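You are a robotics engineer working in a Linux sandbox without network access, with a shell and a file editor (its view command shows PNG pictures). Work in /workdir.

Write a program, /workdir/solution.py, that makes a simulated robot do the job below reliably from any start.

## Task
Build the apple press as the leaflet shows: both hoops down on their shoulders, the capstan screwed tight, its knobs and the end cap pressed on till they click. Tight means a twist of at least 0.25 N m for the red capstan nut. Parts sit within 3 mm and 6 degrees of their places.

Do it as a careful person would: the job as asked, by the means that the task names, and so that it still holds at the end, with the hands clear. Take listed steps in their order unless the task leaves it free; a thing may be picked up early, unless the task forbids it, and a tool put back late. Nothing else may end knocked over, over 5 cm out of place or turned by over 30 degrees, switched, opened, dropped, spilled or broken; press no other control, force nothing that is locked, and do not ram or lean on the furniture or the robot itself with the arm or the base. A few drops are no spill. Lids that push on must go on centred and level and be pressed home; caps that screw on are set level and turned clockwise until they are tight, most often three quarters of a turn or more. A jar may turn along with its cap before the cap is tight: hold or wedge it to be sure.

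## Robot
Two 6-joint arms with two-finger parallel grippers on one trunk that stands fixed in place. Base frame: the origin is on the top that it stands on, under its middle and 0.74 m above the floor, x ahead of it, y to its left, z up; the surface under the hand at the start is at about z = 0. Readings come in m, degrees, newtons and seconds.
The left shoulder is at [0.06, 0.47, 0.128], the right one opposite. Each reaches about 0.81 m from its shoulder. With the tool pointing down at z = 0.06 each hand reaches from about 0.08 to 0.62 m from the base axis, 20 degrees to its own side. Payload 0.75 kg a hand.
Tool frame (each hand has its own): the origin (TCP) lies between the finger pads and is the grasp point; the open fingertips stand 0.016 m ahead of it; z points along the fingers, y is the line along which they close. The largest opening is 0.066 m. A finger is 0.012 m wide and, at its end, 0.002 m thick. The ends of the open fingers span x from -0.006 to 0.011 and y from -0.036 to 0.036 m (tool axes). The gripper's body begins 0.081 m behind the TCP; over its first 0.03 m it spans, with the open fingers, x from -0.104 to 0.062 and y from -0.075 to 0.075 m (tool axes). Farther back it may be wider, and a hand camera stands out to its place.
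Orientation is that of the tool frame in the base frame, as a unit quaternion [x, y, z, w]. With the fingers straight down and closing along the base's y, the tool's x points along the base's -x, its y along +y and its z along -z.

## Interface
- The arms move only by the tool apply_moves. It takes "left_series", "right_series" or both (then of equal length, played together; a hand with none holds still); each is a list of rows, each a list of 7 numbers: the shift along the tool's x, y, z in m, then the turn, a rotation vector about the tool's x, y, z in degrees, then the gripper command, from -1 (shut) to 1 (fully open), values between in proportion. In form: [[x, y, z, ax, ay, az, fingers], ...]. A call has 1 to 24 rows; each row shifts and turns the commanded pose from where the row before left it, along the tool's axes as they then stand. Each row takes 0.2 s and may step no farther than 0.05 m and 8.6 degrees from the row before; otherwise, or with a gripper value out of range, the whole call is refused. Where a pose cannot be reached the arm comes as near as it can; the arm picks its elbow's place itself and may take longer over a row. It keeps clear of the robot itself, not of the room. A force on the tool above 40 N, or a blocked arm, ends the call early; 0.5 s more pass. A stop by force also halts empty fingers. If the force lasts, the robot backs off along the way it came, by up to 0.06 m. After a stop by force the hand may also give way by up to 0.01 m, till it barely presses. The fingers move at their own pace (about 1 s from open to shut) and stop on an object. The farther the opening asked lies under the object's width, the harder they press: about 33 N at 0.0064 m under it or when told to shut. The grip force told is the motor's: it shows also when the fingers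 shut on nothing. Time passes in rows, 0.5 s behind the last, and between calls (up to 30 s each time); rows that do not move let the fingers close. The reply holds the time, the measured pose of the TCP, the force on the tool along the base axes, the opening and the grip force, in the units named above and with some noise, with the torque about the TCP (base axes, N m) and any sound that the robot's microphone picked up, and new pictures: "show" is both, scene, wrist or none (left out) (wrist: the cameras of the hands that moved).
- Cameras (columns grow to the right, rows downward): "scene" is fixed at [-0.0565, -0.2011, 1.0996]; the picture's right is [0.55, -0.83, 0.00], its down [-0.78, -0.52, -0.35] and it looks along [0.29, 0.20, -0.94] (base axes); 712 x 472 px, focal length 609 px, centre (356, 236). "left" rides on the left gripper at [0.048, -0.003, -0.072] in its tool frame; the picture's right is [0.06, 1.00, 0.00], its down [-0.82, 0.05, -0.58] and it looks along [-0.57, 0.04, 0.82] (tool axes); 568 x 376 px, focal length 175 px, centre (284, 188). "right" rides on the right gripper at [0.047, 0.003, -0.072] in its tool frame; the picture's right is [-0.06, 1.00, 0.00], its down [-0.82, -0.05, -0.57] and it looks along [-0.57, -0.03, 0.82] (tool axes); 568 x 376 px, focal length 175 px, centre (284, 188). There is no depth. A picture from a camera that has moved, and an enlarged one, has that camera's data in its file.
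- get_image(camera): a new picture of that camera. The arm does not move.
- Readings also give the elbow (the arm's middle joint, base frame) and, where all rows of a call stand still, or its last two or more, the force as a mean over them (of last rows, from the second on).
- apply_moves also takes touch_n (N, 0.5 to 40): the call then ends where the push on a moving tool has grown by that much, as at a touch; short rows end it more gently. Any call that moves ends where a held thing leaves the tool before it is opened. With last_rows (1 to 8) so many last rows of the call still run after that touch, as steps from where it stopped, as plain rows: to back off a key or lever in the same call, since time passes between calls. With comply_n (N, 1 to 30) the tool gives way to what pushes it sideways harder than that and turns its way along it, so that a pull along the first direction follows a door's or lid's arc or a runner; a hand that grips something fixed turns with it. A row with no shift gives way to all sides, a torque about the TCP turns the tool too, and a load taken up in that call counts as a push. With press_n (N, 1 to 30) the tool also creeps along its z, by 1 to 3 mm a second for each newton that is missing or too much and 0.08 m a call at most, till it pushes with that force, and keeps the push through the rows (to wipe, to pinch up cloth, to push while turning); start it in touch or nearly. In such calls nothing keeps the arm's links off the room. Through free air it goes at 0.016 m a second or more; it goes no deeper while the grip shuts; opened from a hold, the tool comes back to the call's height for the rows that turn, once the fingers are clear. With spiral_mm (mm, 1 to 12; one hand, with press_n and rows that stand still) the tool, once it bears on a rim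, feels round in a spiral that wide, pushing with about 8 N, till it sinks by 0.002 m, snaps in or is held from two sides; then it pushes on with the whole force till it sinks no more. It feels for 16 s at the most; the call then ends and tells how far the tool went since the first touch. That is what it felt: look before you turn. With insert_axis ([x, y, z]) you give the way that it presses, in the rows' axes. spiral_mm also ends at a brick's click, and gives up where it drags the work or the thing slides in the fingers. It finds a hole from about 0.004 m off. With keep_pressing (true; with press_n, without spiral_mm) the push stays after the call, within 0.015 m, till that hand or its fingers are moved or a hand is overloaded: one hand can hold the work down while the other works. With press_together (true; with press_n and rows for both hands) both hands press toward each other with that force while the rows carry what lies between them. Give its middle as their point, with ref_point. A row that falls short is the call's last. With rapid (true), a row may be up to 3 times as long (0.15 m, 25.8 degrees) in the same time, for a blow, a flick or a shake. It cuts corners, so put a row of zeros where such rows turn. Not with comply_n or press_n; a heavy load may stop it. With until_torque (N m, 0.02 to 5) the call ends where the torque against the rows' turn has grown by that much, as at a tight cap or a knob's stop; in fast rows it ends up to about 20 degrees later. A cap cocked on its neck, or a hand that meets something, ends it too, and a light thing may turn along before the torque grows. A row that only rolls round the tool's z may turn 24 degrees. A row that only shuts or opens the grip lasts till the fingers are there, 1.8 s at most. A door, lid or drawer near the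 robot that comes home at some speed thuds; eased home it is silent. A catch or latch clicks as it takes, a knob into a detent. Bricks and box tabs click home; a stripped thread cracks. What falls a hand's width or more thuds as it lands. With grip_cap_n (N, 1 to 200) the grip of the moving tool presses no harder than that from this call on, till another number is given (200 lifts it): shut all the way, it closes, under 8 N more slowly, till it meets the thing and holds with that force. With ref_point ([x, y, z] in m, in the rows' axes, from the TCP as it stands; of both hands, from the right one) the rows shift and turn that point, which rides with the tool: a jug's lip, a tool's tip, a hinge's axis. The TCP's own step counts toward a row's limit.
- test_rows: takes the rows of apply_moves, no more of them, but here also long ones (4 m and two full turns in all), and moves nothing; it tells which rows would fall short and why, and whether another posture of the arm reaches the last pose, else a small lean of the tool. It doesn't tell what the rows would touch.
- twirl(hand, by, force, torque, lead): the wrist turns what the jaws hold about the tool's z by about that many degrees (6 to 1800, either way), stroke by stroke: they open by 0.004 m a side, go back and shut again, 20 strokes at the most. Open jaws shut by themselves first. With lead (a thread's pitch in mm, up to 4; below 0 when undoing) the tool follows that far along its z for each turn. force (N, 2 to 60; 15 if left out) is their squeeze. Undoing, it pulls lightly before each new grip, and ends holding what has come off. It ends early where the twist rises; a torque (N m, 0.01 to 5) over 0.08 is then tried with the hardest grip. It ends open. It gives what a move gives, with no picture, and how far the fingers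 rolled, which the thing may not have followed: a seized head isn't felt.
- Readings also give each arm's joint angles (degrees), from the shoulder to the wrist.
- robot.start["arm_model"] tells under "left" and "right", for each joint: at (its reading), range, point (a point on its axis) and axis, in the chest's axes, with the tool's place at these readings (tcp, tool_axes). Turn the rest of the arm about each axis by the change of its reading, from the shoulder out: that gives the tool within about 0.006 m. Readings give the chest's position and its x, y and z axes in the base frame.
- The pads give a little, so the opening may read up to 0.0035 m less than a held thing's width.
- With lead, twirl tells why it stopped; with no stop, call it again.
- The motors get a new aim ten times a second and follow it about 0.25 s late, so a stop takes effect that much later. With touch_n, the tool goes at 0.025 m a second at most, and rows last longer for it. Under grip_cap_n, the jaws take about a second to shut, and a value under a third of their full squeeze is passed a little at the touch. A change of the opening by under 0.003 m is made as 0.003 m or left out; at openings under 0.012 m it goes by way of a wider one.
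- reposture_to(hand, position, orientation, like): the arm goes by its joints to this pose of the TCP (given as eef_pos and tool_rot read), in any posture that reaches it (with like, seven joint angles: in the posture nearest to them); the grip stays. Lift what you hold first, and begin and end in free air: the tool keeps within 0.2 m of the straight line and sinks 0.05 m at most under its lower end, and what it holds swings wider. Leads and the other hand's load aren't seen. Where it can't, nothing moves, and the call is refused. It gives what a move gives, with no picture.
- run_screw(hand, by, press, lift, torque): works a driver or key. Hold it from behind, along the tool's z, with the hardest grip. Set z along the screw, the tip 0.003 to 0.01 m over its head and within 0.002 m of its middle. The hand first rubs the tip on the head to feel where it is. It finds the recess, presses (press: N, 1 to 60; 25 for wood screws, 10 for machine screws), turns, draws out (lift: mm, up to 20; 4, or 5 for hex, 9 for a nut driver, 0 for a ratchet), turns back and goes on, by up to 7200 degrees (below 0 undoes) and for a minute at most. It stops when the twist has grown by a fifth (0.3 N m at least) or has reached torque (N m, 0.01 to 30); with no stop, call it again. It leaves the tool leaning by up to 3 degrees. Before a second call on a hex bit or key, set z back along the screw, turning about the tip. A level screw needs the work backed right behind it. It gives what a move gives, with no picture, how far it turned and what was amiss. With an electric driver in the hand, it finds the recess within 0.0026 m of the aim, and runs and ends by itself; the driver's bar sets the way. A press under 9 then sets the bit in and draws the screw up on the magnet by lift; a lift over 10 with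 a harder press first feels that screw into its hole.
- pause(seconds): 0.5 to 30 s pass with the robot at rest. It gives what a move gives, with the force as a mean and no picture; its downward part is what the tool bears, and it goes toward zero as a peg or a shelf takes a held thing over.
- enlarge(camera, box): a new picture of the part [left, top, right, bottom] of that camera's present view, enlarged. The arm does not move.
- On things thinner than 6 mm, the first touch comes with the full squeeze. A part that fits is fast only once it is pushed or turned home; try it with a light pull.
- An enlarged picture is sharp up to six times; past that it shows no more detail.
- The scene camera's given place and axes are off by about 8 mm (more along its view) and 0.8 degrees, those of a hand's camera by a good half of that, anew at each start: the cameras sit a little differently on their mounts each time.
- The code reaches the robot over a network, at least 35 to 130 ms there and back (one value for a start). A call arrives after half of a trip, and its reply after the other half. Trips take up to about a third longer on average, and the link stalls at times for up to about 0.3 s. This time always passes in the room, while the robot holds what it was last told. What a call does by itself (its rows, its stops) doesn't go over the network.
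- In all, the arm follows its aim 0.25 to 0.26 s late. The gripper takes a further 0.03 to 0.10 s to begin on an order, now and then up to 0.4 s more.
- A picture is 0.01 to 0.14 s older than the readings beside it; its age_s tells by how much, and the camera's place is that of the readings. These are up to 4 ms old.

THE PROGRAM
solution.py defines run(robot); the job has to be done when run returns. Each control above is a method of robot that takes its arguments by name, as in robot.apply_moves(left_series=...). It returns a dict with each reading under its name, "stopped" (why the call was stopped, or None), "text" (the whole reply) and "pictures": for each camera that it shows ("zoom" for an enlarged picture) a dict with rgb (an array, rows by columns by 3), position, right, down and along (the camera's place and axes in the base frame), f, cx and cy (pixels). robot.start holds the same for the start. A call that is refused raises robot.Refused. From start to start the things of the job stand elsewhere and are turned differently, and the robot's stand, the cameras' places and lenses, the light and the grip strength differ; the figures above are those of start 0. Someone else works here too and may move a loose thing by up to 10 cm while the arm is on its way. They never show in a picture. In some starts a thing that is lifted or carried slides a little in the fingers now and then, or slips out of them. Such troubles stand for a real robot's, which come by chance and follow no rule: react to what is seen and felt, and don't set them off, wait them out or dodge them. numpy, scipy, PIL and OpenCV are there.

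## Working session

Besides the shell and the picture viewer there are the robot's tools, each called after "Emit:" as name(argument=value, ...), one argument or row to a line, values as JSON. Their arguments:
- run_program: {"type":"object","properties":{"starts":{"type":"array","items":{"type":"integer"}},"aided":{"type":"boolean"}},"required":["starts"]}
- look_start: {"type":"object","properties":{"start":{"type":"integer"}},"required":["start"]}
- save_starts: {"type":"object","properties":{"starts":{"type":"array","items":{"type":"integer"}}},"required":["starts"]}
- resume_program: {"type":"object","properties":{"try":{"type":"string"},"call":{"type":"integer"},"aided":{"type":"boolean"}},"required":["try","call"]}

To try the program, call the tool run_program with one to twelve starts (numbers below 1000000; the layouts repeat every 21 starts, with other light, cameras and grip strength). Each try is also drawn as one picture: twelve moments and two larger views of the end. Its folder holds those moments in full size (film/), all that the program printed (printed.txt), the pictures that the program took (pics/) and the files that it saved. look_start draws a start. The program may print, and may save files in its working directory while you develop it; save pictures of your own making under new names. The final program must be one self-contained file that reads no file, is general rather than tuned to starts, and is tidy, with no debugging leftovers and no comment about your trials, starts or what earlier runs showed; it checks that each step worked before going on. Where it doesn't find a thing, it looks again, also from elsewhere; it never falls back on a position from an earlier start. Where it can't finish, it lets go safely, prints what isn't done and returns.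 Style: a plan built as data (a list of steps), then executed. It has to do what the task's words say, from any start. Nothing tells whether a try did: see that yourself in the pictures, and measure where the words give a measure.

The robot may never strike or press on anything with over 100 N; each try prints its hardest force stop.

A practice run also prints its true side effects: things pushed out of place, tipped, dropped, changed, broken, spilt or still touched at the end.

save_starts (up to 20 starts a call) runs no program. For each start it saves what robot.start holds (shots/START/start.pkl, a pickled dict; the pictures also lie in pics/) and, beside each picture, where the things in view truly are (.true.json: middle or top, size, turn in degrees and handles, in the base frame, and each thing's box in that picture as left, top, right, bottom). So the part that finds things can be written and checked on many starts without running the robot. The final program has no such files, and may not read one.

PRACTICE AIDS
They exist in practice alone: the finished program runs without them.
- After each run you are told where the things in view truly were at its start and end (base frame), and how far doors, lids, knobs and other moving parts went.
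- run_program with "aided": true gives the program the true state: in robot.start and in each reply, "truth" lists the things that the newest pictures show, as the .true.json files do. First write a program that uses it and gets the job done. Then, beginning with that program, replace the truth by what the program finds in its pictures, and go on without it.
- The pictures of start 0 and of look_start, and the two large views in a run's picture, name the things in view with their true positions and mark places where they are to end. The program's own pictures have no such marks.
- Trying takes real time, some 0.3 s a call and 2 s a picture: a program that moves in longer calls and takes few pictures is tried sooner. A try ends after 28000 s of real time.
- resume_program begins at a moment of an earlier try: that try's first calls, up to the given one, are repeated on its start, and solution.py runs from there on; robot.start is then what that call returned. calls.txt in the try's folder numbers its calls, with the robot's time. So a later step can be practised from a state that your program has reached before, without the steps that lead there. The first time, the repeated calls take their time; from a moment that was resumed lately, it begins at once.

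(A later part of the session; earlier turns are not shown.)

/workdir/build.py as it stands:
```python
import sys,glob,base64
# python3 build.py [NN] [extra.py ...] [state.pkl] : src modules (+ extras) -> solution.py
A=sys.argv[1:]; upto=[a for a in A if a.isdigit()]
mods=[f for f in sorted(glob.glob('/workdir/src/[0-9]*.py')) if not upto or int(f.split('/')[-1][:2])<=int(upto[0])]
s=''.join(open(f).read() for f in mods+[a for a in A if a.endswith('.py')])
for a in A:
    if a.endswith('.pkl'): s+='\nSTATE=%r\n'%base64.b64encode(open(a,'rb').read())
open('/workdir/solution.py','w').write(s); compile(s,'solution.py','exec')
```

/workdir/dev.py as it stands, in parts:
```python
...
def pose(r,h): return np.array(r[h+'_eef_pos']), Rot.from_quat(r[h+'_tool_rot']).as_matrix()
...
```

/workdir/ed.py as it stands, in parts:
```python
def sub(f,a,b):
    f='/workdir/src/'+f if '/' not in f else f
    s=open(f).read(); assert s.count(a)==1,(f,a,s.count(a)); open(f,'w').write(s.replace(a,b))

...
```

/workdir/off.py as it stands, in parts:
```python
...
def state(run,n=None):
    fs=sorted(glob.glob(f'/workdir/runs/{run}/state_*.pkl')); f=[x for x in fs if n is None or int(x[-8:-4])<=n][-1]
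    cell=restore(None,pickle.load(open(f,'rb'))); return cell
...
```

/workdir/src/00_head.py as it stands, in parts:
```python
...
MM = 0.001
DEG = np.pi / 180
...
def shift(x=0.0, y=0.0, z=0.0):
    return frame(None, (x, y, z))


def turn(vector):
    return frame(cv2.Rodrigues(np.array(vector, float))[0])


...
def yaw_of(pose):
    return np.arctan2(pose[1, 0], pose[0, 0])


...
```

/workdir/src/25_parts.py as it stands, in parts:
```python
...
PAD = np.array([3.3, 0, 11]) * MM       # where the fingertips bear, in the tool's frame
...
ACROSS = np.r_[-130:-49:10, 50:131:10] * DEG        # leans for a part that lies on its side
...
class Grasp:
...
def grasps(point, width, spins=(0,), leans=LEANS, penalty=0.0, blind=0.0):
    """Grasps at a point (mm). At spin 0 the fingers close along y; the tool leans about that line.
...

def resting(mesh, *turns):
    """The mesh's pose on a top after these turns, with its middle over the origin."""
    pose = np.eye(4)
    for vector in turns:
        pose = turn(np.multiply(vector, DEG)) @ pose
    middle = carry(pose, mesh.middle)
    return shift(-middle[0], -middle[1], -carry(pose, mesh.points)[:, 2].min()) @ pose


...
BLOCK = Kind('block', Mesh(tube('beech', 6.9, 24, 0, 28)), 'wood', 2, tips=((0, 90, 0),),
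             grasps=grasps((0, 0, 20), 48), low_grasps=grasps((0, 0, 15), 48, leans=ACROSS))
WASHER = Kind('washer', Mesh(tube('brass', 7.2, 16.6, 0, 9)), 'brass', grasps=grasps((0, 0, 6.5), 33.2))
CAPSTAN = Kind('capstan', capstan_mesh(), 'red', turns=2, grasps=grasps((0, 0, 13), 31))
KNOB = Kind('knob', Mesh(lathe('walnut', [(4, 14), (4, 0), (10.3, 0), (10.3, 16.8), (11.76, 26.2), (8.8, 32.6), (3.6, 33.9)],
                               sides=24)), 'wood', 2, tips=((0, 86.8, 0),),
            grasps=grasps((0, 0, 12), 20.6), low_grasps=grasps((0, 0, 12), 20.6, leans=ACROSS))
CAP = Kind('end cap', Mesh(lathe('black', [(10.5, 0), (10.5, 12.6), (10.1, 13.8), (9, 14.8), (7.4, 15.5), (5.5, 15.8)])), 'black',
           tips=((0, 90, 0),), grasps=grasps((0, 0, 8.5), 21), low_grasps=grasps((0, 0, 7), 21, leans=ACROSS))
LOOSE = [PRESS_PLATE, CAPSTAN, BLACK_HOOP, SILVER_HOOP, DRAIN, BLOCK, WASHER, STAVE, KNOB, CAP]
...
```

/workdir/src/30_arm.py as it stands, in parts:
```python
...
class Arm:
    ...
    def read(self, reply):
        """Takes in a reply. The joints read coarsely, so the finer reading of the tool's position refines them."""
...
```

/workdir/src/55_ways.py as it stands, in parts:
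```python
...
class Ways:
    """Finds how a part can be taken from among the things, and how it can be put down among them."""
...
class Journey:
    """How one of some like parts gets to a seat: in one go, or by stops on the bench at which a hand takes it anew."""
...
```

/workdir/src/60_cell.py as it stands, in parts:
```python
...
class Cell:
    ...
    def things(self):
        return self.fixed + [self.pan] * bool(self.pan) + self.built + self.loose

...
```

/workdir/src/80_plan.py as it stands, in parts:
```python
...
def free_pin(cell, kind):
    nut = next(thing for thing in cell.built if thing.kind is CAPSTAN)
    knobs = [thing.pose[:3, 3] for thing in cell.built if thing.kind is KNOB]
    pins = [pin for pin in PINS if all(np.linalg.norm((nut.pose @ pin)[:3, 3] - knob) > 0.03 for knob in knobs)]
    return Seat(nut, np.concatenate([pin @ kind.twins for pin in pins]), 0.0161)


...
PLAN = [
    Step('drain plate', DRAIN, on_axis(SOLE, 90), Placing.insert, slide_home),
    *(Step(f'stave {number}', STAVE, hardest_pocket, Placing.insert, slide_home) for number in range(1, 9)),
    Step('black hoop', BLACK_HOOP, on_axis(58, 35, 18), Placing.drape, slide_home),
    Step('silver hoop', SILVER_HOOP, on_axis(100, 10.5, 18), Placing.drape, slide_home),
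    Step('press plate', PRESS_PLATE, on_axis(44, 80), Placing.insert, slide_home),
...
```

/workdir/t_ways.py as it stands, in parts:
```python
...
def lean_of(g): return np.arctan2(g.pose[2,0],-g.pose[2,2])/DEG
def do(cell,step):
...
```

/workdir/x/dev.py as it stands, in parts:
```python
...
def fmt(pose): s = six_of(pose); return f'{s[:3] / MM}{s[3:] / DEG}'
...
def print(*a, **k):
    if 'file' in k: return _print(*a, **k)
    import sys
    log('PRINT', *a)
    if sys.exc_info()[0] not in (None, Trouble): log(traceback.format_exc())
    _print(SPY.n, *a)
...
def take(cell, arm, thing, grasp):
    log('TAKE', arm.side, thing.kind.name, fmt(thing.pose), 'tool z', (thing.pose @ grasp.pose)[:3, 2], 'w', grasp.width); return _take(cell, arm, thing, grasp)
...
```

```bash
cd /workdir && cat src/75_screw.py src/80_plan.py x/dev.py t_ways.py
```

```text
# ---------------------------------------------------------------- the capstan

STROKE = np.arange(0, 331, 7.5) * DEG
PITCH, HUB, NUT_TIGHT = 0.00175, 0.031, 0.137
HUB_GRASPS = grasps((0, 0, 13), HUB / MM, (0, 180, -20, 20, 160, 200), np.arange(-40, 41, 10) * DEG)


def round_spindle(cell, tool, angle, sink=0.0):
    """The tool's pose after a clockwise turn with the nut."""
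    return about(cell.pan.pose[:3, 3], flat(0, 0, -angle, -sink - PITCH * angle / (2 * np.pi))) @ tool


def span(cell, arm, tool):
    """How far an arm can turn the nut from this pose."""
    poses = np.array([round_spindle(cell, tool, angle) for angle in STROKE])
    joints = arm.joints_for(poses)
    easy = (strain(arm, poses) < 4) & (joints[:, 2] > 33 * DEG) & (joints[:, 4] < 115 * DEG)
    return STROKE[max(np.append(easy, False).argmin() - 1, 0)]


def measure_nut(cell, nut, seen):
    """Takes over how the nut is turned and, in part, how high it stands."""
    if seen.rating < SHOWN:
        raise Trouble('the capstan does not show on the spindle')
    height = max(nut.pose[2, 3] + 0.35 * (seen.pose[2, 3] - nut.pose[2, 3]), NUT_TIGHT)
    nut.pose = cell.pan.pose @ flat(0, 0, yaw_of(inv(cell.pan.pose) @ seen.pose), height)


def grip_hub(cell, nut):
    """Takes the nut's hub with the hand that gets the longest stroke; at the end, close behind the nut's arms."""
    holds = list(itertools.product(cell.arms, HUB_GRASPS))
    for _ in range(4):
        planned, late = nut.pose, nut.pose[2, 3] < NUT_TIGHT + 0.001
        options = [(arm, planned @ grasp.pose) for arm, grasp in holds]
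        costs = [6 + 0.7 * grasp.penalty - span(cell, arm, planned @ grasp.pose) + late * grasp.pose[0, 1] * -grasp.pose[1, 1] for arm, grasp in holds]
        arm, pose = station(cell, options, costs, HUB + APPROACH)
        seen = cell.examine(arm, nut, SPINS)
        clear = seen.rating > SURE - 0.03
        measure_nut(cell, nut, seen if clear else see(cell, nut))
        turned = wrap(yaw_of(nut.pose @ inv(planned)), np.pi)
        if abs(turned) < 10 * DEG and np.linalg.norm(arm.miss(pose)) < 1.3 * HOVER:
            close_on(arm, nut, Grasp(inv(nut.pose) @ shift(*(nut.pose - planned)[:3, 3]) @ pose, HUB))
            return arm
    raise Trouble('no hand got a good hold on the capstan')


def wind(cell, arm, nut):
    """Turns the gripped nut as far as the arm goes, gently where it is nearly down; tells whether it is tight."""
    start = arm.tool()
    whole = span(cell, arm, start)
    free = np.clip((nut.pose[2, 3] - NUT_TIGHT - 0.0012) / PITCH * 2 * np.pi, 0, whole)
    angles = np.r_[np.arange(0, free, 7.5 * DEG), np.arange(free, whole + 1e-6, 3.5 * DEG)][1:]
    poses = [round_spindle(cell, start, angle, min(0.003, 0.008 * angle)) for angle in angles]
    tight = bool(poses and arm.follow(arm.joints_for(np.array(poses)), free=False, until_torque=0.35)) and tighten(cell, arm)
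    nut.pose = round_spindle(cell, nut.pose, (0.1 - yaw_of(arm.tool() @ inv(start))) % (2 * np.pi) - 0.1)
    return tight


def tighten(cell, arm):
    """Turns on in small steps till the twist stays well over what is asked; tells whether it got there.

    Where the nut sticks, the hand eases off and tries again, since the whole press would turn under more twist.
    """
    start, angle, twists = arm.tool(), 0.0, [0.0]
    while min(twists[-6:]) < 0.58 and sum(twist > 1.25 for twist in twists) < 5:
        angle += (1.5 if twists[-1] < 1.25 else -3) * DEG
        joints = arm.joints_for(round_spindle(cell, start, angle, 0.002))
        if len(twists) > 100 or not arm.allows(joints) or joints[2] < 28 * DEG or arm.follow([joints] * 3, free=False):
            return False
        twists.append(arm.torque[2])
    return True


def screw_down(cell, nut):
    """Screws the nut down stroke by stroke, and tightens it."""
    seen = see(cell, nut)
    if seen.rating < SHOWN:
        cell.built.remove(nut)
    measure_nut(cell, nut, seen)
    for _ in range(45):
        arm = grip_hub(cell, nut)
        tight = wind(cell, arm, nut)
        let_go(arm, APPROACH)
        if tight:
            measure_nut(cell, nut, see(cell, nut))
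            if nut.pose[2, 3] < NUT_TIGHT + 0.004:
                return
    raise Trouble('the capstan did not get tight on the washer')


# ---------------------------------------------------------------- the job

POCKETS = np.array([turn(k * 45 * DEG * Z) @ shift(BASKET * MM, 0, SOLE * MM) for k in range(8)])
PINS = [shift(0.0521 * side, 0, 0.0159) for side in (1, -1)]


def pocket(pan, pose):
    return Seat(pan, pose[None], (RIM - SOLE) * MM, 0.008, doors=((0, 0, 0), (0.035, 0, 0.005), (0, 0, 0.085)))


def hardest_pocket(cell, kind):
    """The empty pocket that would be hardest to get at once all the others are filled."""
    staves = [Thing(STAVE, cell.pan.pose @ pose) for pose in POCKETS]
    filled = [thing for thing in cell.built if thing.kind is STAVE]
    ways, costs = Ways([thing for thing in cell.things() if thing not in filled] + staves), {}
    waiting = [thing.middle for thing in cell.loose if thing.kind is STAVE] or [cell.pan.middle]
    far = {arm: np.mean(np.linalg.norm(waiting - arm.shoulder, axis=1) > 0.6) for arm in cell.arms}
    for k, stave in enumerate(staves):
        if all(np.linalg.norm(stave.middle - thing.middle) > 0.02 for thing in filled):
            costs[k] = np.inf
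            for arm, grasp in sorted(itertools.product(cell.arms, STAVE.grasps), key=lambda pair: pair[1].penalty):
                extra = grasp.penalty + RELAY * far[arm]
                costs[k] = min(costs[k], extra + ways.put(arm, pocket(cell.pan, POCKETS[k]), STAVE, grasp, costs[k] - extra, stave).cost)
    return pocket(cell.pan, POCKETS[max(costs, key=costs.get)])


def on_axis(height, drop=0, clear=10):
    """A seat round the spindle, in mm: how high it is, how far the part may slide to it, and the room to line it up."""
    def seat(cell, kind):
        staves = tuple(thing for thing in cell.built if thing.kind is STAVE and kind in (BLACK_HOOP, SILVER_HOOP))
        poses = np.array([flat(0, 0, yaw, height * MM) for yaw in np.arange(0, 360, 15) * DEG])
        return Seat(cell.pan, poses, (SPINDLE_TOP - height) * MM, drop * MM, clear * MM, yielding=staves)
    return seat


def free_pin(cell, kind):
    nut = next(thing for thing in cell.built if thing.kind is CAPSTAN)
    knobs = [thing.pose[:3, 3] for thing in cell.built if thing.kind is KNOB]
    pins = [pin for pin in PINS if all(np.linalg.norm((nut.pose @ pin)[:3, 3] - knob) > 0.03 for knob in knobs)]
    return Seat(nut, np.concatenate([pin @ kind.twins for pin in pins]), 0.0161)


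@dataclass
class Step:
    title: str
    kind: Kind
    seat: Callable          # picks the seat for the part
    put: Callable           # brings the held part into it
    finish: Callable        # gets the part home, and checks that it is


PLAN = [
    Step('drain plate', DRAIN, on_axis(SOLE, 90), Placing.insert, slide_home),
    *(Step(f'stave {number}', STAVE, hardest_pocket, Placing.insert, slide_home) for number in range(1, 9)),
    Step('black hoop', BLACK_HOOP, on_axis(58, 35, 18), Placing.drape, slide_home),
    Step('silver hoop', SILVER_HOOP, on_axis(100, 10.5, 18), Placing.drape, slide_home),
    Step('press plate', PRESS_PLATE, on_axis(44, 80), Placing.insert, slide_home),
    Step('lower block', BLOCK, on_axis(72, 60), Placing.insert, slide_home),
    Step('upper block', BLOCK, on_axis(100, 30), Placing.insert, slide_home),
    Step('washer', WASHER, on_axis(128, 30), Placing.insert, slide_home),
    Step('capstan', CAPSTAN, on_axis(147), Placing.insert, screw_down),
    Step('first knob', KNOB, free_pin, Placing.insert, click_home),
    Step('second knob', KNOB, free_pin, Placing.insert, click_home),
    Step('end cap', CAP, on_axis(160), Placing.insert, click_home),
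]
FAULTS = (Trouble, ValueError, cv2.error)       # a picture or a fit that makes no sense raises one of the last two


def clear_hands(cell):
    """Gets both hands out of whatever they are in, and empty to their places at the sides."""
    for arm in sorted(cell.arms, key=lambda arm: bool(arm.load)):
        if not arm.parked:
            arm.anchor()
            if not arm.load and arm.fingers == 0:
                arm.grip(arm.opening + RELEASE)
            for _ in range(4):
                if Space(cell.things()).room(arm, arm.joints[None], arm.opening, arm.load)[0][0] < 0.012:
                    draw_back(arm, Z if arm.load else None)
        if arm.load:
            put_aside(cell, arm)
        cell.park(arm)


def perform(cell, step):
    """Carries out a step; after a mishap it looks at everything afresh and goes on from what it finds."""
    part = None
    for attempt in range(7):
        try:
            if attempt:
                clear_hands(cell)
                if part and part not in cell.built and step.kind in cell.missing(0) and see(cell, part).rating > SURE:
                    cell.built.append(part)
                cell.take_stock()
            if part not in cell.built:
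                seat = step.seat(cell, step.kind)
                placing = Placing(cell, fetch(cell, step.kind, seat), seat)
                part = Thing(step.kind, placing.place)
                step.put(placing)
                part.pose = placing.place
                cell.built.append(part)
                let_go(placing.arm)
            step.finish(cell, part)
            return
        except (*FAULTS, cell.robot.Refused) as fault:
            print(f'{step.title}: {fault}')
    raise Trouble(f'gave up at the {step.title}')


def run(robot):
    cell, steps = Cell(robot), list(PLAN)
    try:
        cell.begin()
        while steps:
            perform(cell, steps[0])
            steps.pop(0)
    except (*FAULTS, robot.Refused) as fault:
        print(fault)
    for _ in range(3):
        with contextlib.suppress(*FAULTS, robot.Refused):
            clear_hands(cell)
    print('Not done: ' + ', '.join(step.title for step in steps) + '.' if steps else 'The press is built.')


# ======================= development harness (not part of the final program)
import os, pickle, time, traceback, base64
np.set_printoptions(precision=2, suppress=True, linewidth=220)
KINDS = {k.name: k for k in LOOSE + [PAN, LEAFLET, RACK, STAND]}
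STATE = None
class Spy:
    def __init__(s, robot, calls=0):
        s.r, s.start, s.Refused, s.n, s.t = robot, robot.start, robot.Refused, calls, robot.start['time']
        global SPY; SPY = s; os.makedirs('dbg', exist_ok=True)
    def __getattr__(s, name):
        def call(**k):
            r = getattr(s.r, name)(**k); s.n += 1; s.t = r.get('time', s.t); s.last = r
            if name not in ('enlarge', 'get_image'):
                hs = [h for h in ('left', 'right') if h + '_series' in k] or [k.get('hand', 'left')]; h = hs[0]
                o = {a: (np.round(b, 3).tolist() if isinstance(b, (list, float)) else b) for a, b in k.items() if 'series' not in a and name != 'reposture_to'}
                extra = [l for l in r['text'].split('\n') if not l.startswith(('left_', 'right_', 'time', 'chest', 'left joints', 'right joints'))]
                log(f"  {name[:5]} {'+'.join(x[0] for x in hs)} n={len(k.get(h + '_series', []))} {o or ''} p={np.array(r[h + '_eef_pos']) * 1000} F={np.array(r.get(h + '_mean force', r[h + '_ft_force']))} T={np.array(r[h + '_ft_torque'])} o={r[h + '_opening'] * 1000:.1f} {' '.join(extra)[:300]}")
            return r
        return call
def log(*a):
    with open('log.txt', 'a') as f: print(f'{SPY.n} {SPY.t:.0f}s', *a, file=f)
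def overlay(name, pic, items, note=''):
    k = min(1, 1100 / pic.size[0]); im = cv2.resize(pic.rgb, None, fx=k, fy=k, interpolation=cv2.INTER_AREA)
    for mesh, pose, bl in items:
        o = Outline(pic, mesh, pose, bl, 3, most=400); m = o.match(np.zeros(len(o.pixels)), 1.2)[2]
        for p, v in zip(o.pixels, m):
            u, w = np.round((p + .5) * k - .5).astype(int); im[w, u] = (0, 255, 0) if v > .3 else (0, 120, 255)
    cv2.putText(im, f'{SPY.n} {name} {note}', (4, 14), 0, .5, (255, 255, 0), 1, 16)
    cv2.imwrite(f'dbg/{SPY.n:04d}_{name}.jpg', im[..., ::-1], [1, 93])
def fmt(pose): s = six_of(pose); return f'{s[:3] / MM}{s[3:] / DEG}'
_sight, _gauge, _review = Cell.sight, Cell.gauge, Cell.review
def sight_(s, arm, pic, thing, *a, **k):
    t0, p0 = arm.tool(), thing.pose; r = _sight(s, arm, pic, thing, *a, **k)
    log(f'sight {thing.kind.name} {r:.2f} tool moved {(arm.tool() - t0)[:3, 3] / MM} {rotvec(arm.tool() @ inv(t0)) / DEG} thing {(thing.pose - p0)[:2, 3] / MM} {wrap(yaw_of(thing.pose) - yaw_of(p0)) / DEG:.1f}')
    items = [(thing.kind.mesh, inv(pic.pose) @ thing.pose, pic.covers + s.blockers(pic, thing.middle, thing))]
    if arm.load: items.append((*pic.covers[1], pic.covers[:1]))
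    overlay('sight', pic, items, f'{r:.2f}'); return r
def gauge_(s, arm, pic, *a, **k):
    p0 = arm.load.pose; r = _gauge(s, arm, pic, *a, **k)
    log(f'gauge {arm.load.kind.name} {r:.2f} {fmt(shift(*-PAD) @ arm.load.pose @ inv(p0) @ shift(*PAD))}')
    overlay('gauge', pic, [(*pic.covers[1], pic.covers[:1])], f'{r:.2f}'); return r
def review_(s, pic, *a, **k):
    was = {t: t.pose for t in s.loose}; _review(s, pic, *a, **k)
    log('review: lost', [(t.kind.name, (t.middle * 1000).round().tolist()) for t in was if t not in s.loose], 'new', [(t.kind.name, round(float(t.rating), 2), (t.middle * 1000).round().tolist()) for t in s.loose if t not in was],
        'moved', np.array([np.linalg.norm((t.pose - was[t])[:3, 3]) / MM for t in was if t.pose is not was[t]]).round(), 'missing', [k.name for k in s.missing()])
    overlay('review', pic, [(t.kind.mesh, inv(pic.pose) @ t.pose, pic.covers) for t in s.things() if t.kind is not STAND and pic.inside(pic.project(t.middle)) and carry(inv(pic.pose), t.middle)[2] > .06])
Cell.sight, Cell.gauge, Cell.review = sight_, gauge_, review_
_examine = Cell.examine
def examine_(s, arm, thing, *a, **k):
    r = _examine(s, arm, thing, *a, **k)
    log(f'examine {thing.kind.name} {r.rating:.2f} moved {fmt(inv(thing.pose) @ r.pose)} at {fmt(inv(s.pan.pose) @ r.pose)}')
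    pic = s.last_shot; overlay('examine', pic, [(thing.kind.mesh, inv(pic.pose) @ r.pose, pic.covers + s.blockers(pic, thing.middle, thing))], f'{r.rating:.2f}'); return r
_shoot = Cell.shoot
def shoot_(s, arm, *a, **k):
    s.last_shot = _shoot(s, arm, *a, **k); os.makedirs('rec', exist_ok=True); save(s, arm.side, 'rec/'); return s.last_shot
Cell.examine, Cell.shoot = examine_, shoot_
_send = Arm.send
def send_(s, *a, **k):
    r = _send(s, *a, **k)
    if True:
        P = s.nominal(s.joints + 1e-5 * np.eye(7, 6)); J = np.array([np.r_[(p - P[6])[:3, 3], rotvec(p @ inv(P[6]))] for p in P[:6]]) / 1e-5
        with open('kp.txt', 'a') as f: print(SPY.n, int(s.side == 'right') + 2 * s.adrift, *s.joints, *(s.aim - s.joints), *(J @ np.r_[s.force, s.torque]), file=f)
    return r
Arm.send = send_
_follow = Arm.follow
def follow_(s, path, *a, **k):
    r = _follow(s, path, *a, **k); log(f'    miss {(s.tool(path[-1]) - s.tool())[:3, 3] / MM} q {(path[-1] - s.joints) / DEG} at {(s.joints / DEG).round()}'); return r
Arm.follow = follow_
def pack(v):
    if isinstance(v, Lag): return {'lag': dict(vars(v))}
    if isinstance(v, Thing): return ('thing', v.kind.name, v.pose, v.rating)
    return [pack(u) for u in v] if isinstance(v, list) else v
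def unpack(v):
    if isinstance(v, dict) and 'lag' in v: l = Lag(); vars(l).update(v['lag']); return l
    if isinstance(v, tuple) and len(v) == 4 and isinstance(v[0], str) and v[0] == 'thing': return Thing(KINDS[v[1]], v[2], v[3])
    return [unpack(u) for u in v] if isinstance(v, list) else v
def save(cell, tag, where=''):
    st = dict(n=SPY.n, tag=tag, cell={k: pack(v) for k, v in vars(cell).items() if k not in ('robot', 'arms', 'last_shot')},
              arms=[{k: pack(v) for k, v in vars(a).items() if k not in ('robot', 'lens', 'reply')} for a in cell.arms],
              pics={a.side: dict(f=a.lens.f, cx=a.lens.centre[0] + .5, cy=a.lens.centre[1] + .5, size=a.lens.size) for a in cell.arms})
    pickle.dump(st, open(f'{where}state_{SPY.n:04d}.pkl', 'wb'))
    if not where: log('=====', tag)
def restore(robot, st):
    cell = Cell.__new__(Cell); cell.robot = robot; vars(cell).update({k: unpack(v) for k, v in st['cell'].items()}); cell.arms = []; cell.bench = cell.fixed[0]
    for d in st['arms']:
        a = Arm.__new__(Arm); vars(a).update({k: unpack(v) for k, v in d.items()}); a.robot = robot; p = st['pics'][a.side]
        a.lens = Picture(dict(p, rgb=np.zeros((*p['size'][::-1], 3), np.uint8), right=X, down=Y, along=Z, position=0 * X)); cell.arms.append(a)
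    return cell
def opening(robot):
    """The cell, fresh or restored."""
    if STATE:
        st = pickle.loads(base64.b64decode(STATE)); cell = restore(Spy(robot, st['n']), st)
        for a in cell.arms: a.read(robot.start); vars(a).setdefault('sighted', None)
        return cell
    cell = Cell(Spy(robot)); cell.begin(); log('errors', *[f'{a.errors[:6] / DEG} {a.errors[6:9] / MM} {a.errors[12:15] / MM} {a.errors[15:] / DEG} lag {(a.lag.sizes.T / DEG).round(2).tolist()}' for a in cell.arms])
    save(cell, 'begun'); return cell
def snap(cell, name='snap', size=0.13, z=0.08):
    pic = Picture(cell.robot.get_image(camera='scene')['pictures']['scene']); pic.pose = pic.told @ cell.askew
    c = pic.project(cell.pan.pose[:3, 3] + z * Z); h = np.array([1.5, 1]) * size * pic.f / 1.05
    r = cell.robot.enlarge(camera='scene', box=np.clip(np.r_[c - h, c + h], 0, np.r_[pic.size, pic.size]).tolist())
    cv2.imwrite(f'dbg/{SPY.n:04d}_{name}.jpg', r['pictures']['zoom']['rgb'][..., ::-1], [1, 93])
    if 'truth' in r: log('truth', [(t['name'][:9], np.round(carry(inv(cell.pan.pose), t['centre']) * 1000).tolist(), t['tilt']) for t in r['truth'] if np.linalg.norm((t['centre'] - cell.pan.pose[:3, 3])[:2]) < .1 and ('stave' not in t['name'] or abs(t['centre'][2] - .075) > .001) and 'pan' not in t['name']])
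_print = print
def print(*a, **k):
    if 'file' in k: return _print(*a, **k)
    import sys
    log('PRINT', *a)
    if sys.exc_info()[0] not in (None, Trouble): log(traceback.format_exc())
    _print(SPY.n, *a)
for _n in ('line_up', 'feel_in', 'insert', 'drape'):
    def _w(f, n):
        def g(s, *a, **k):
            r = f(s, *a, **k); log(n, r, s.offset() / MM, 'tilt', rotvec(inv(s.place) @ s.arm.tool() @ s.arm.load.pose) / DEG, 'drop', s.choice.drop, s.choice.door); return r
        return g
    setattr(Placing, _n, _w(getattr(Placing, _n), _n))
for _s in PLAN: _s.put = getattr(Placing, _s.put.__name__)
_take = take
def take(cell, arm, thing, grasp):
    log('TAKE', arm.side, thing.kind.name, fmt(thing.pose), 'tool z', (thing.pose @ grasp.pose)[:3, 2], 'w', grasp.width); return _take(cell, arm, thing, grasp)
_clear = clear_hands
def clear_hands(cell):
    save(cell, 'clearing'); _clear(cell); snap(cell)
def experiment(cell):
    try:
        for step in PLAN[len(cell.built):]:
            perform(cell, step); save(cell, step.title + ' done')
        print('BUILT')
    finally:
        clear_hands(cell)
def run(robot):
    try:
        experiment(opening(robot))
    except Exception as e:
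        log(traceback.format_exc()); print('EXC', repr(e)[:200])
    log('cpu', time.process_time())
from off import *
import sys
def lean_of(g): return np.arctan2(g.pose[2,0],-g.pose[2,2])/DEG
def do(cell,step):
    kind=step.kind; seat=step.seat(cell,kind); print(kind.name[:5],end=':'); cell.take_stock=lambda: None; put=None
    for hop in range(4):
        try: J,p=plan_pick(cell,kind,seat)
        except Trouble: print('FAIL',end=' | '); break
        a,g=p.hold; cell.loose.remove(p.thing); J.ways=Ways(cell.things()); put=J.ways.put(a,seat,kind,g); cost=put.cost+g.penalty-RELAY*hop
        stop=J.stop(a,g,cell.bench) if cost>RELAY+J.direct.min() else Choice()
        print(f'{a.side[0]}{lean_of(g):.0f} c{p.cost:.1f}'+(f' d{put.drop*1000:.0f}' if put.drop else ''),end='')
        if cost<stop.cost+RELAY: print(end=' | '); break
        if stop.seat is None: print('NOSTOP',end=' | '); break
        cell.loose.append(Thing(kind,stop.seat.poses[0])); print(' > ',end='')
    cell.built.append(Thing(kind,seat.base.pose@(put.pose if put and put.pose is not None else seat.poses[0])))
    if kind is CAPSTAN:
        nut=cell.built[-1]; holds=list(itertools.product(cell.arms,HUB_GRASPS)); out=[]
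        for _ in range(6):
            c,a,g=min(((0.7*g.penalty-span(cell,a,nut.pose@g.pose)+0.6*(bool(out) and a.side[0]!=out[-1][0]),a,g) for a,g in holds),key=lambda t:t[0]); sp=span(cell,a,nut.pose@g.pose)
            out.append(f'{a.side[0]}{sp/DEG:.0f}'); nut.pose=round_spindle(cell,nut.pose,sp)
        nut.pose[2,3]=.137; print(*out,end=' | ')
for s in sys.argv[2:]:
    run=f'{sys.argv[1]}_start{s}'; cell=state(run,min(int(f[-8:-4]) for f in glob.glob(f'runs/{run}/state_*.pkl'))); t0=time.time(); print(s,cell.pan.pose[:2,3],end=' ')
    for a in cell.arms: a.nudge=np.eye(4)
    for step in PLAN: do(cell,step)
    print('%.0f s'%(time.time()-t0),flush=True)
```

```bash
cd /workdir && cat off.py | head -70 && cat > t9.py <<'EOF'
import sys
sys.argv=['x','032']
exec(open('t_ways.py').read())
run='032_start9'; cell=state(run,min(int(f[-8:-4]) for f in glob.glob(f'runs/{run}/state_*.pkl')))
for a in cell.arms: a.nudge=np.eye(4)
for step in PLAN[:-2]: do(cell,step)
print()
print('pan',fmt(cell.pan.pose) if 'fmt' in globals() else cell.pan.pose[:3,3])
for t in cell.loose: print(t.kind.name,t.middle,t.pose[:3,2],t.rating)
nut=[t for t in cell.built if t.kind is CAPSTAN][0]; print('nut yaw',yaw_of(nut.pose)/DEG)
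seat=free_pin(cell,KNOB); print(seat.base.pose@seat.poses[0])
parts=[t for t in cell.loose if t.kind is KNOB]
J=Journey(Ways(cell.things()),cell.arms,parts,seat)
for (a,g),d in zip(J.holds,J.direct):
    print(a.side,round(lean_of(g)),round(d,1),[round(J.ways.take(a,p,g).cost,1) for p in parts])
import pickle
EOF
python3 t9.py
```

```text
from cal import *
import json
exec(open('/workdir/x/dev.py').read().split('_sight, _gauge')[0].split('class Spy')[0])
_d=open('/workdir/x/dev.py').read(); exec(_d[_d.index('def pack'):_d.index('def opening')])
def state(run,n=None):
    fs=sorted(glob.glob(f'/workdir/runs/{run}/state_*.pkl')); f=[x for x in fs if n is None or int(x[-8:-4])<=n][-1]
    cell=restore(None,pickle.load(open(f,'rb'))); return cell
def picture(run,n,cell=None,side=None,opening=None):
    calls=[int(l.split()[0]) for l in open(f'/workdir/runs/{run}/calls.txt') if 'enlarge' in l or 'get_image' in l]
    fs=sorted((x for x in glob.glob(f'/workdir/runs/{run}/pics/*.png') if '/000_' not in x),key=lambda x:int(x.split('/')[-1].split('_')[0]))
    f=fs[calls.index(n)-len(calls)]; d=json.load(open(f[:-4]+'.json')); d['rgb']=cv2.imread(f)[...,::-1].copy()
    p=Picture(d)
    if side:
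        arm=cell.arms[side=='right']; arm.joints=arm.solve(p.told@inv(arm.mount)); arm.nudge=np.eye(4); p.pose=arm.camera(); hand=inv(p.pose)@arm.tool()
        p.covers=[(finger_mesh(opening or arm.opening),hand)]
        if arm.load: p.covers.append((arm.load.kind.mesh,hand@arm.load.pose))
    return p
def overhead(run,n,cell):
    """n: call of the last tile"""
    ps=[picture(run,k) for k in range(n-15,n+1)]; whole=picture(run,n-16).rgb; h,w=whole.shape[0]//4,whole.shape[1]//4; rows=[]
    for i in range(4):
        rows.append(np.hstack([np.minimum(ps[4*i+j].rgb*np.median((whole[i*h:i*h+h,j*w:j*w+w]+1.)/(cv2.resize(ps[4*i+j].rgb,(w,h))+1.),axis=(0,1)),255).astype(np.uint8) for j in range(4)]))
    t=ps[0].told; p=Picture(dict(rgb=np.vstack(rows),f=ps[0].f,cx=ps[0].centre[0]+.5,cy=ps[0].centre[1]+.5,right=t[:3,0],down=t[:3,1],along=t[:3,2],position=t[:3,3])); p.pose=p.told@cell.askew; return p
def tintmap(p):
    t=tints(p); im=np.zeros_like(p.rgb)
    for k,c in dict(bench=(0,90,0),red=(255,0,0),wood=(255,160,60),brass=(255,255,0),black=(60,60,160),pale=(255,255,255)).items(): im[t[k]]=c
    return im

def replay(run,n):
    """cell, arm and picture as they were at the hand picture of call n"""
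    st=pickle.load(open(f'/workdir/runs/{run}/rec/state_{n:04d}.pkl','rb')); cell=restore(None,st); arm=cell.arms[st['tag']=='right']
    p=picture(run,n); p.pose,p.doubt=arm.camera(),0.003; hand=inv(p.pose)@arm.tool()
    p.covers=[(finger_mesh(arm.opening+0.002*bool(arm.load)),hand)]+([(arm.load.kind.mesh,hand@arm.load.pose)] if arm.load else [])
    cell.shoot=lambda *a,**k: p
    return cell,arm,p
drain:l-30 c2.1 d32 | stave:r-30 c0.7 | stave:r-30 c0.7 | stave:l-10 c1.1 d8 | stave:r-30 c0.9 | stave:l-30 c1.1 | stave:l-10 c1.1 d8 | stave:l-10 c1.1 d8 | stave:l-10 c1.2 d8 | black:r-30 c0.9 | silve:l-10 c0.4 | press:r-30 c3.2 d48 | block:l-10 c0.9 d24 | block:l-10 c0.3 | washe:r-30 c1.7 d8 | capst:l-30 c0.5 | l315 l225 l315 l225 l315 l225 | knob:r60 c1.7 | 
pan [0.35 0.07 0.  ]
knob [0.49 0.   0.01] [-0.89  0.44  0.06] 0.8365187167539233
end cap [0.11 0.05 0.01] [0. 0. 1.] 0.8167723547373348
nut yaw 121.08257562590326
[[-0.52 -0.86  0.    0.33]
 [ 0.86 -0.52  0.    0.12]
 [ 0.    0.    1.    0.15]
 [ 0.    0.    0.    1.  ]]
left 60 1.8 [inf]
left 50 1.6 [inf]
left 40 1.8 [inf]
left 30 1.9 [inf]
left 20 1.5 [inf]
left 10 0.5 [inf]
left 0 0.1 [inf]
left -10 0.0 [inf]
left -20 0.1 [inf]
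left -30 0.2 [inf]
left -40 0.5 [inf]
left -50 1.1 [inf]
left -60 1.7 [inf]
left 130 inf [inf]
left 120 inf [inf]
left 110 inf [inf]
left 100 4.0 [inf]
left 90 3.2 [inf]
left 80 2.7 [inf]
left 70 2.2 [inf]
left 60 1.8 [inf]
left 50 1.6 [inf]
left -50 1.1 [inf]
left -60 1.7 [inf]
left -70 2.4 [inf]
left -80 3.0 [inf]
left -90 3.6 [inf]
left -100 4.3 [inf]
left -110 5.1 [inf]
left -120 inf [inf]
left -130 inf [inf]
right 60 2.1 [inf]
right 50 1.9 [inf]
right 40 2.2 [inf]
right 30 3.4 [inf]
right 20 inf [inf]
right 10 inf [inf]
right 0 inf [inf]
right -10 inf [inf]
right -20 inf [inf]
right -30 1.7 [inf]
right -40 0.8 [inf]
right -50 1.4 [inf]
right -60 1.8 [inf]
right 130 inf [inf]
right 120 inf [inf]
right 110 inf [inf]
right 100 inf [inf]
right 90 4.5 [inf]
right 80 3.4 [inf]
right 70 2.4 [inf]
right 60 2.1 [inf]
right 50 1.9 [inf]
right -50 1.4 [inf]
right -60 1.8 [inf]
right -70 2.3 [inf]
right -80 3.1 [inf]
right -90 4.2 [inf]
right -100 5.7 [inf]
right -110 inf [inf]
right -120 inf [inf]
right -130 inf [inf]
```

```bash
cd /workdir && cat ed.py && python3 - <<'EOF'
from ed import *
sub('src/25_parts.py','''def resting(mesh''','''def endwise(length):
    """Grasps by the two ends of a round part that lies on its side."""
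    return [Grasp(shift(z=length * MM / 2) @ turn(side * 90 * DEG * X) @ shift(*-PAD), length * MM, 2.0) for side in (1, -1)]


def resting(mesh''')
sub('src/25_parts.py','low_grasps=grasps((0, 0, 15), 48, leans=ACROSS))','low_grasps=grasps((0, 0, 15), 48, leans=ACROSS) + endwise(28))')
sub('src/25_parts.py','low_grasps=grasps((0, 0, 12), 20.6, leans=ACROSS))','low_grasps=grasps((0, 0, 12), 20.6, leans=ACROSS) + endwise(33.9))')
sub('src/25_parts.py','low_grasps=grasps((0, 0, 7), 21, leans=ACROSS))','low_grasps=grasps((0, 0, 7), 21, leans=ACROSS) + endwise(15.8))')
EOF
python3 t_ways.py 032 9
```

```text
def sub(f,a,b):
    f='/workdir/src/'+f if '/' not in f else f
    s=open(f).read(); assert s.count(a)==1,(f,a,s.count(a)); open(f,'w').write(s.replace(a,b))

def cut(f,a,b,new):
    f='/workdir/src/'+f if '/' not in f else f
    s=open(f).read(); assert s.count(a)==1,(f,a,s.count(a)); i=s.index(a); j=s.index(b,i+1) if b else len(s); open(f,'w').write(s[:i]+new+s[j:])
9 [0.35 0.07] drain:l-30 c2.1 d32 | stave:r-30 c0.7 | stave:r-30 c0.7 | stave:l-10 c1.1 d8 | stave:r-30 c0.9 | stave:l-30 c1.1 | stave:l-10 c1.1 d8 | stave:l-10 c1.1 d8 | stave:l-10 c1.2 d8 | black:r-30 c0.9 | silve:l-10 c0.4 | press:r-30 c3.2 d48 | block:l-10 c0.9 d24 | block:l-10 c0.3 | washe:r-30 c1.7 d8 | capst:l-30 c0.5 | l315 l225 l315 l225 l315 l225 | knob:r60 c1.7 | knob:r180 c12.0 > l-50 c1.5 | end c:l-0 c0.7 | 68 s
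```

```bash
cd /workdir && python3 build.py x/dev.py && python3 -c "import ast;ast.parse(open('solution.py').read());print('ok')"
```

```text
ok
```

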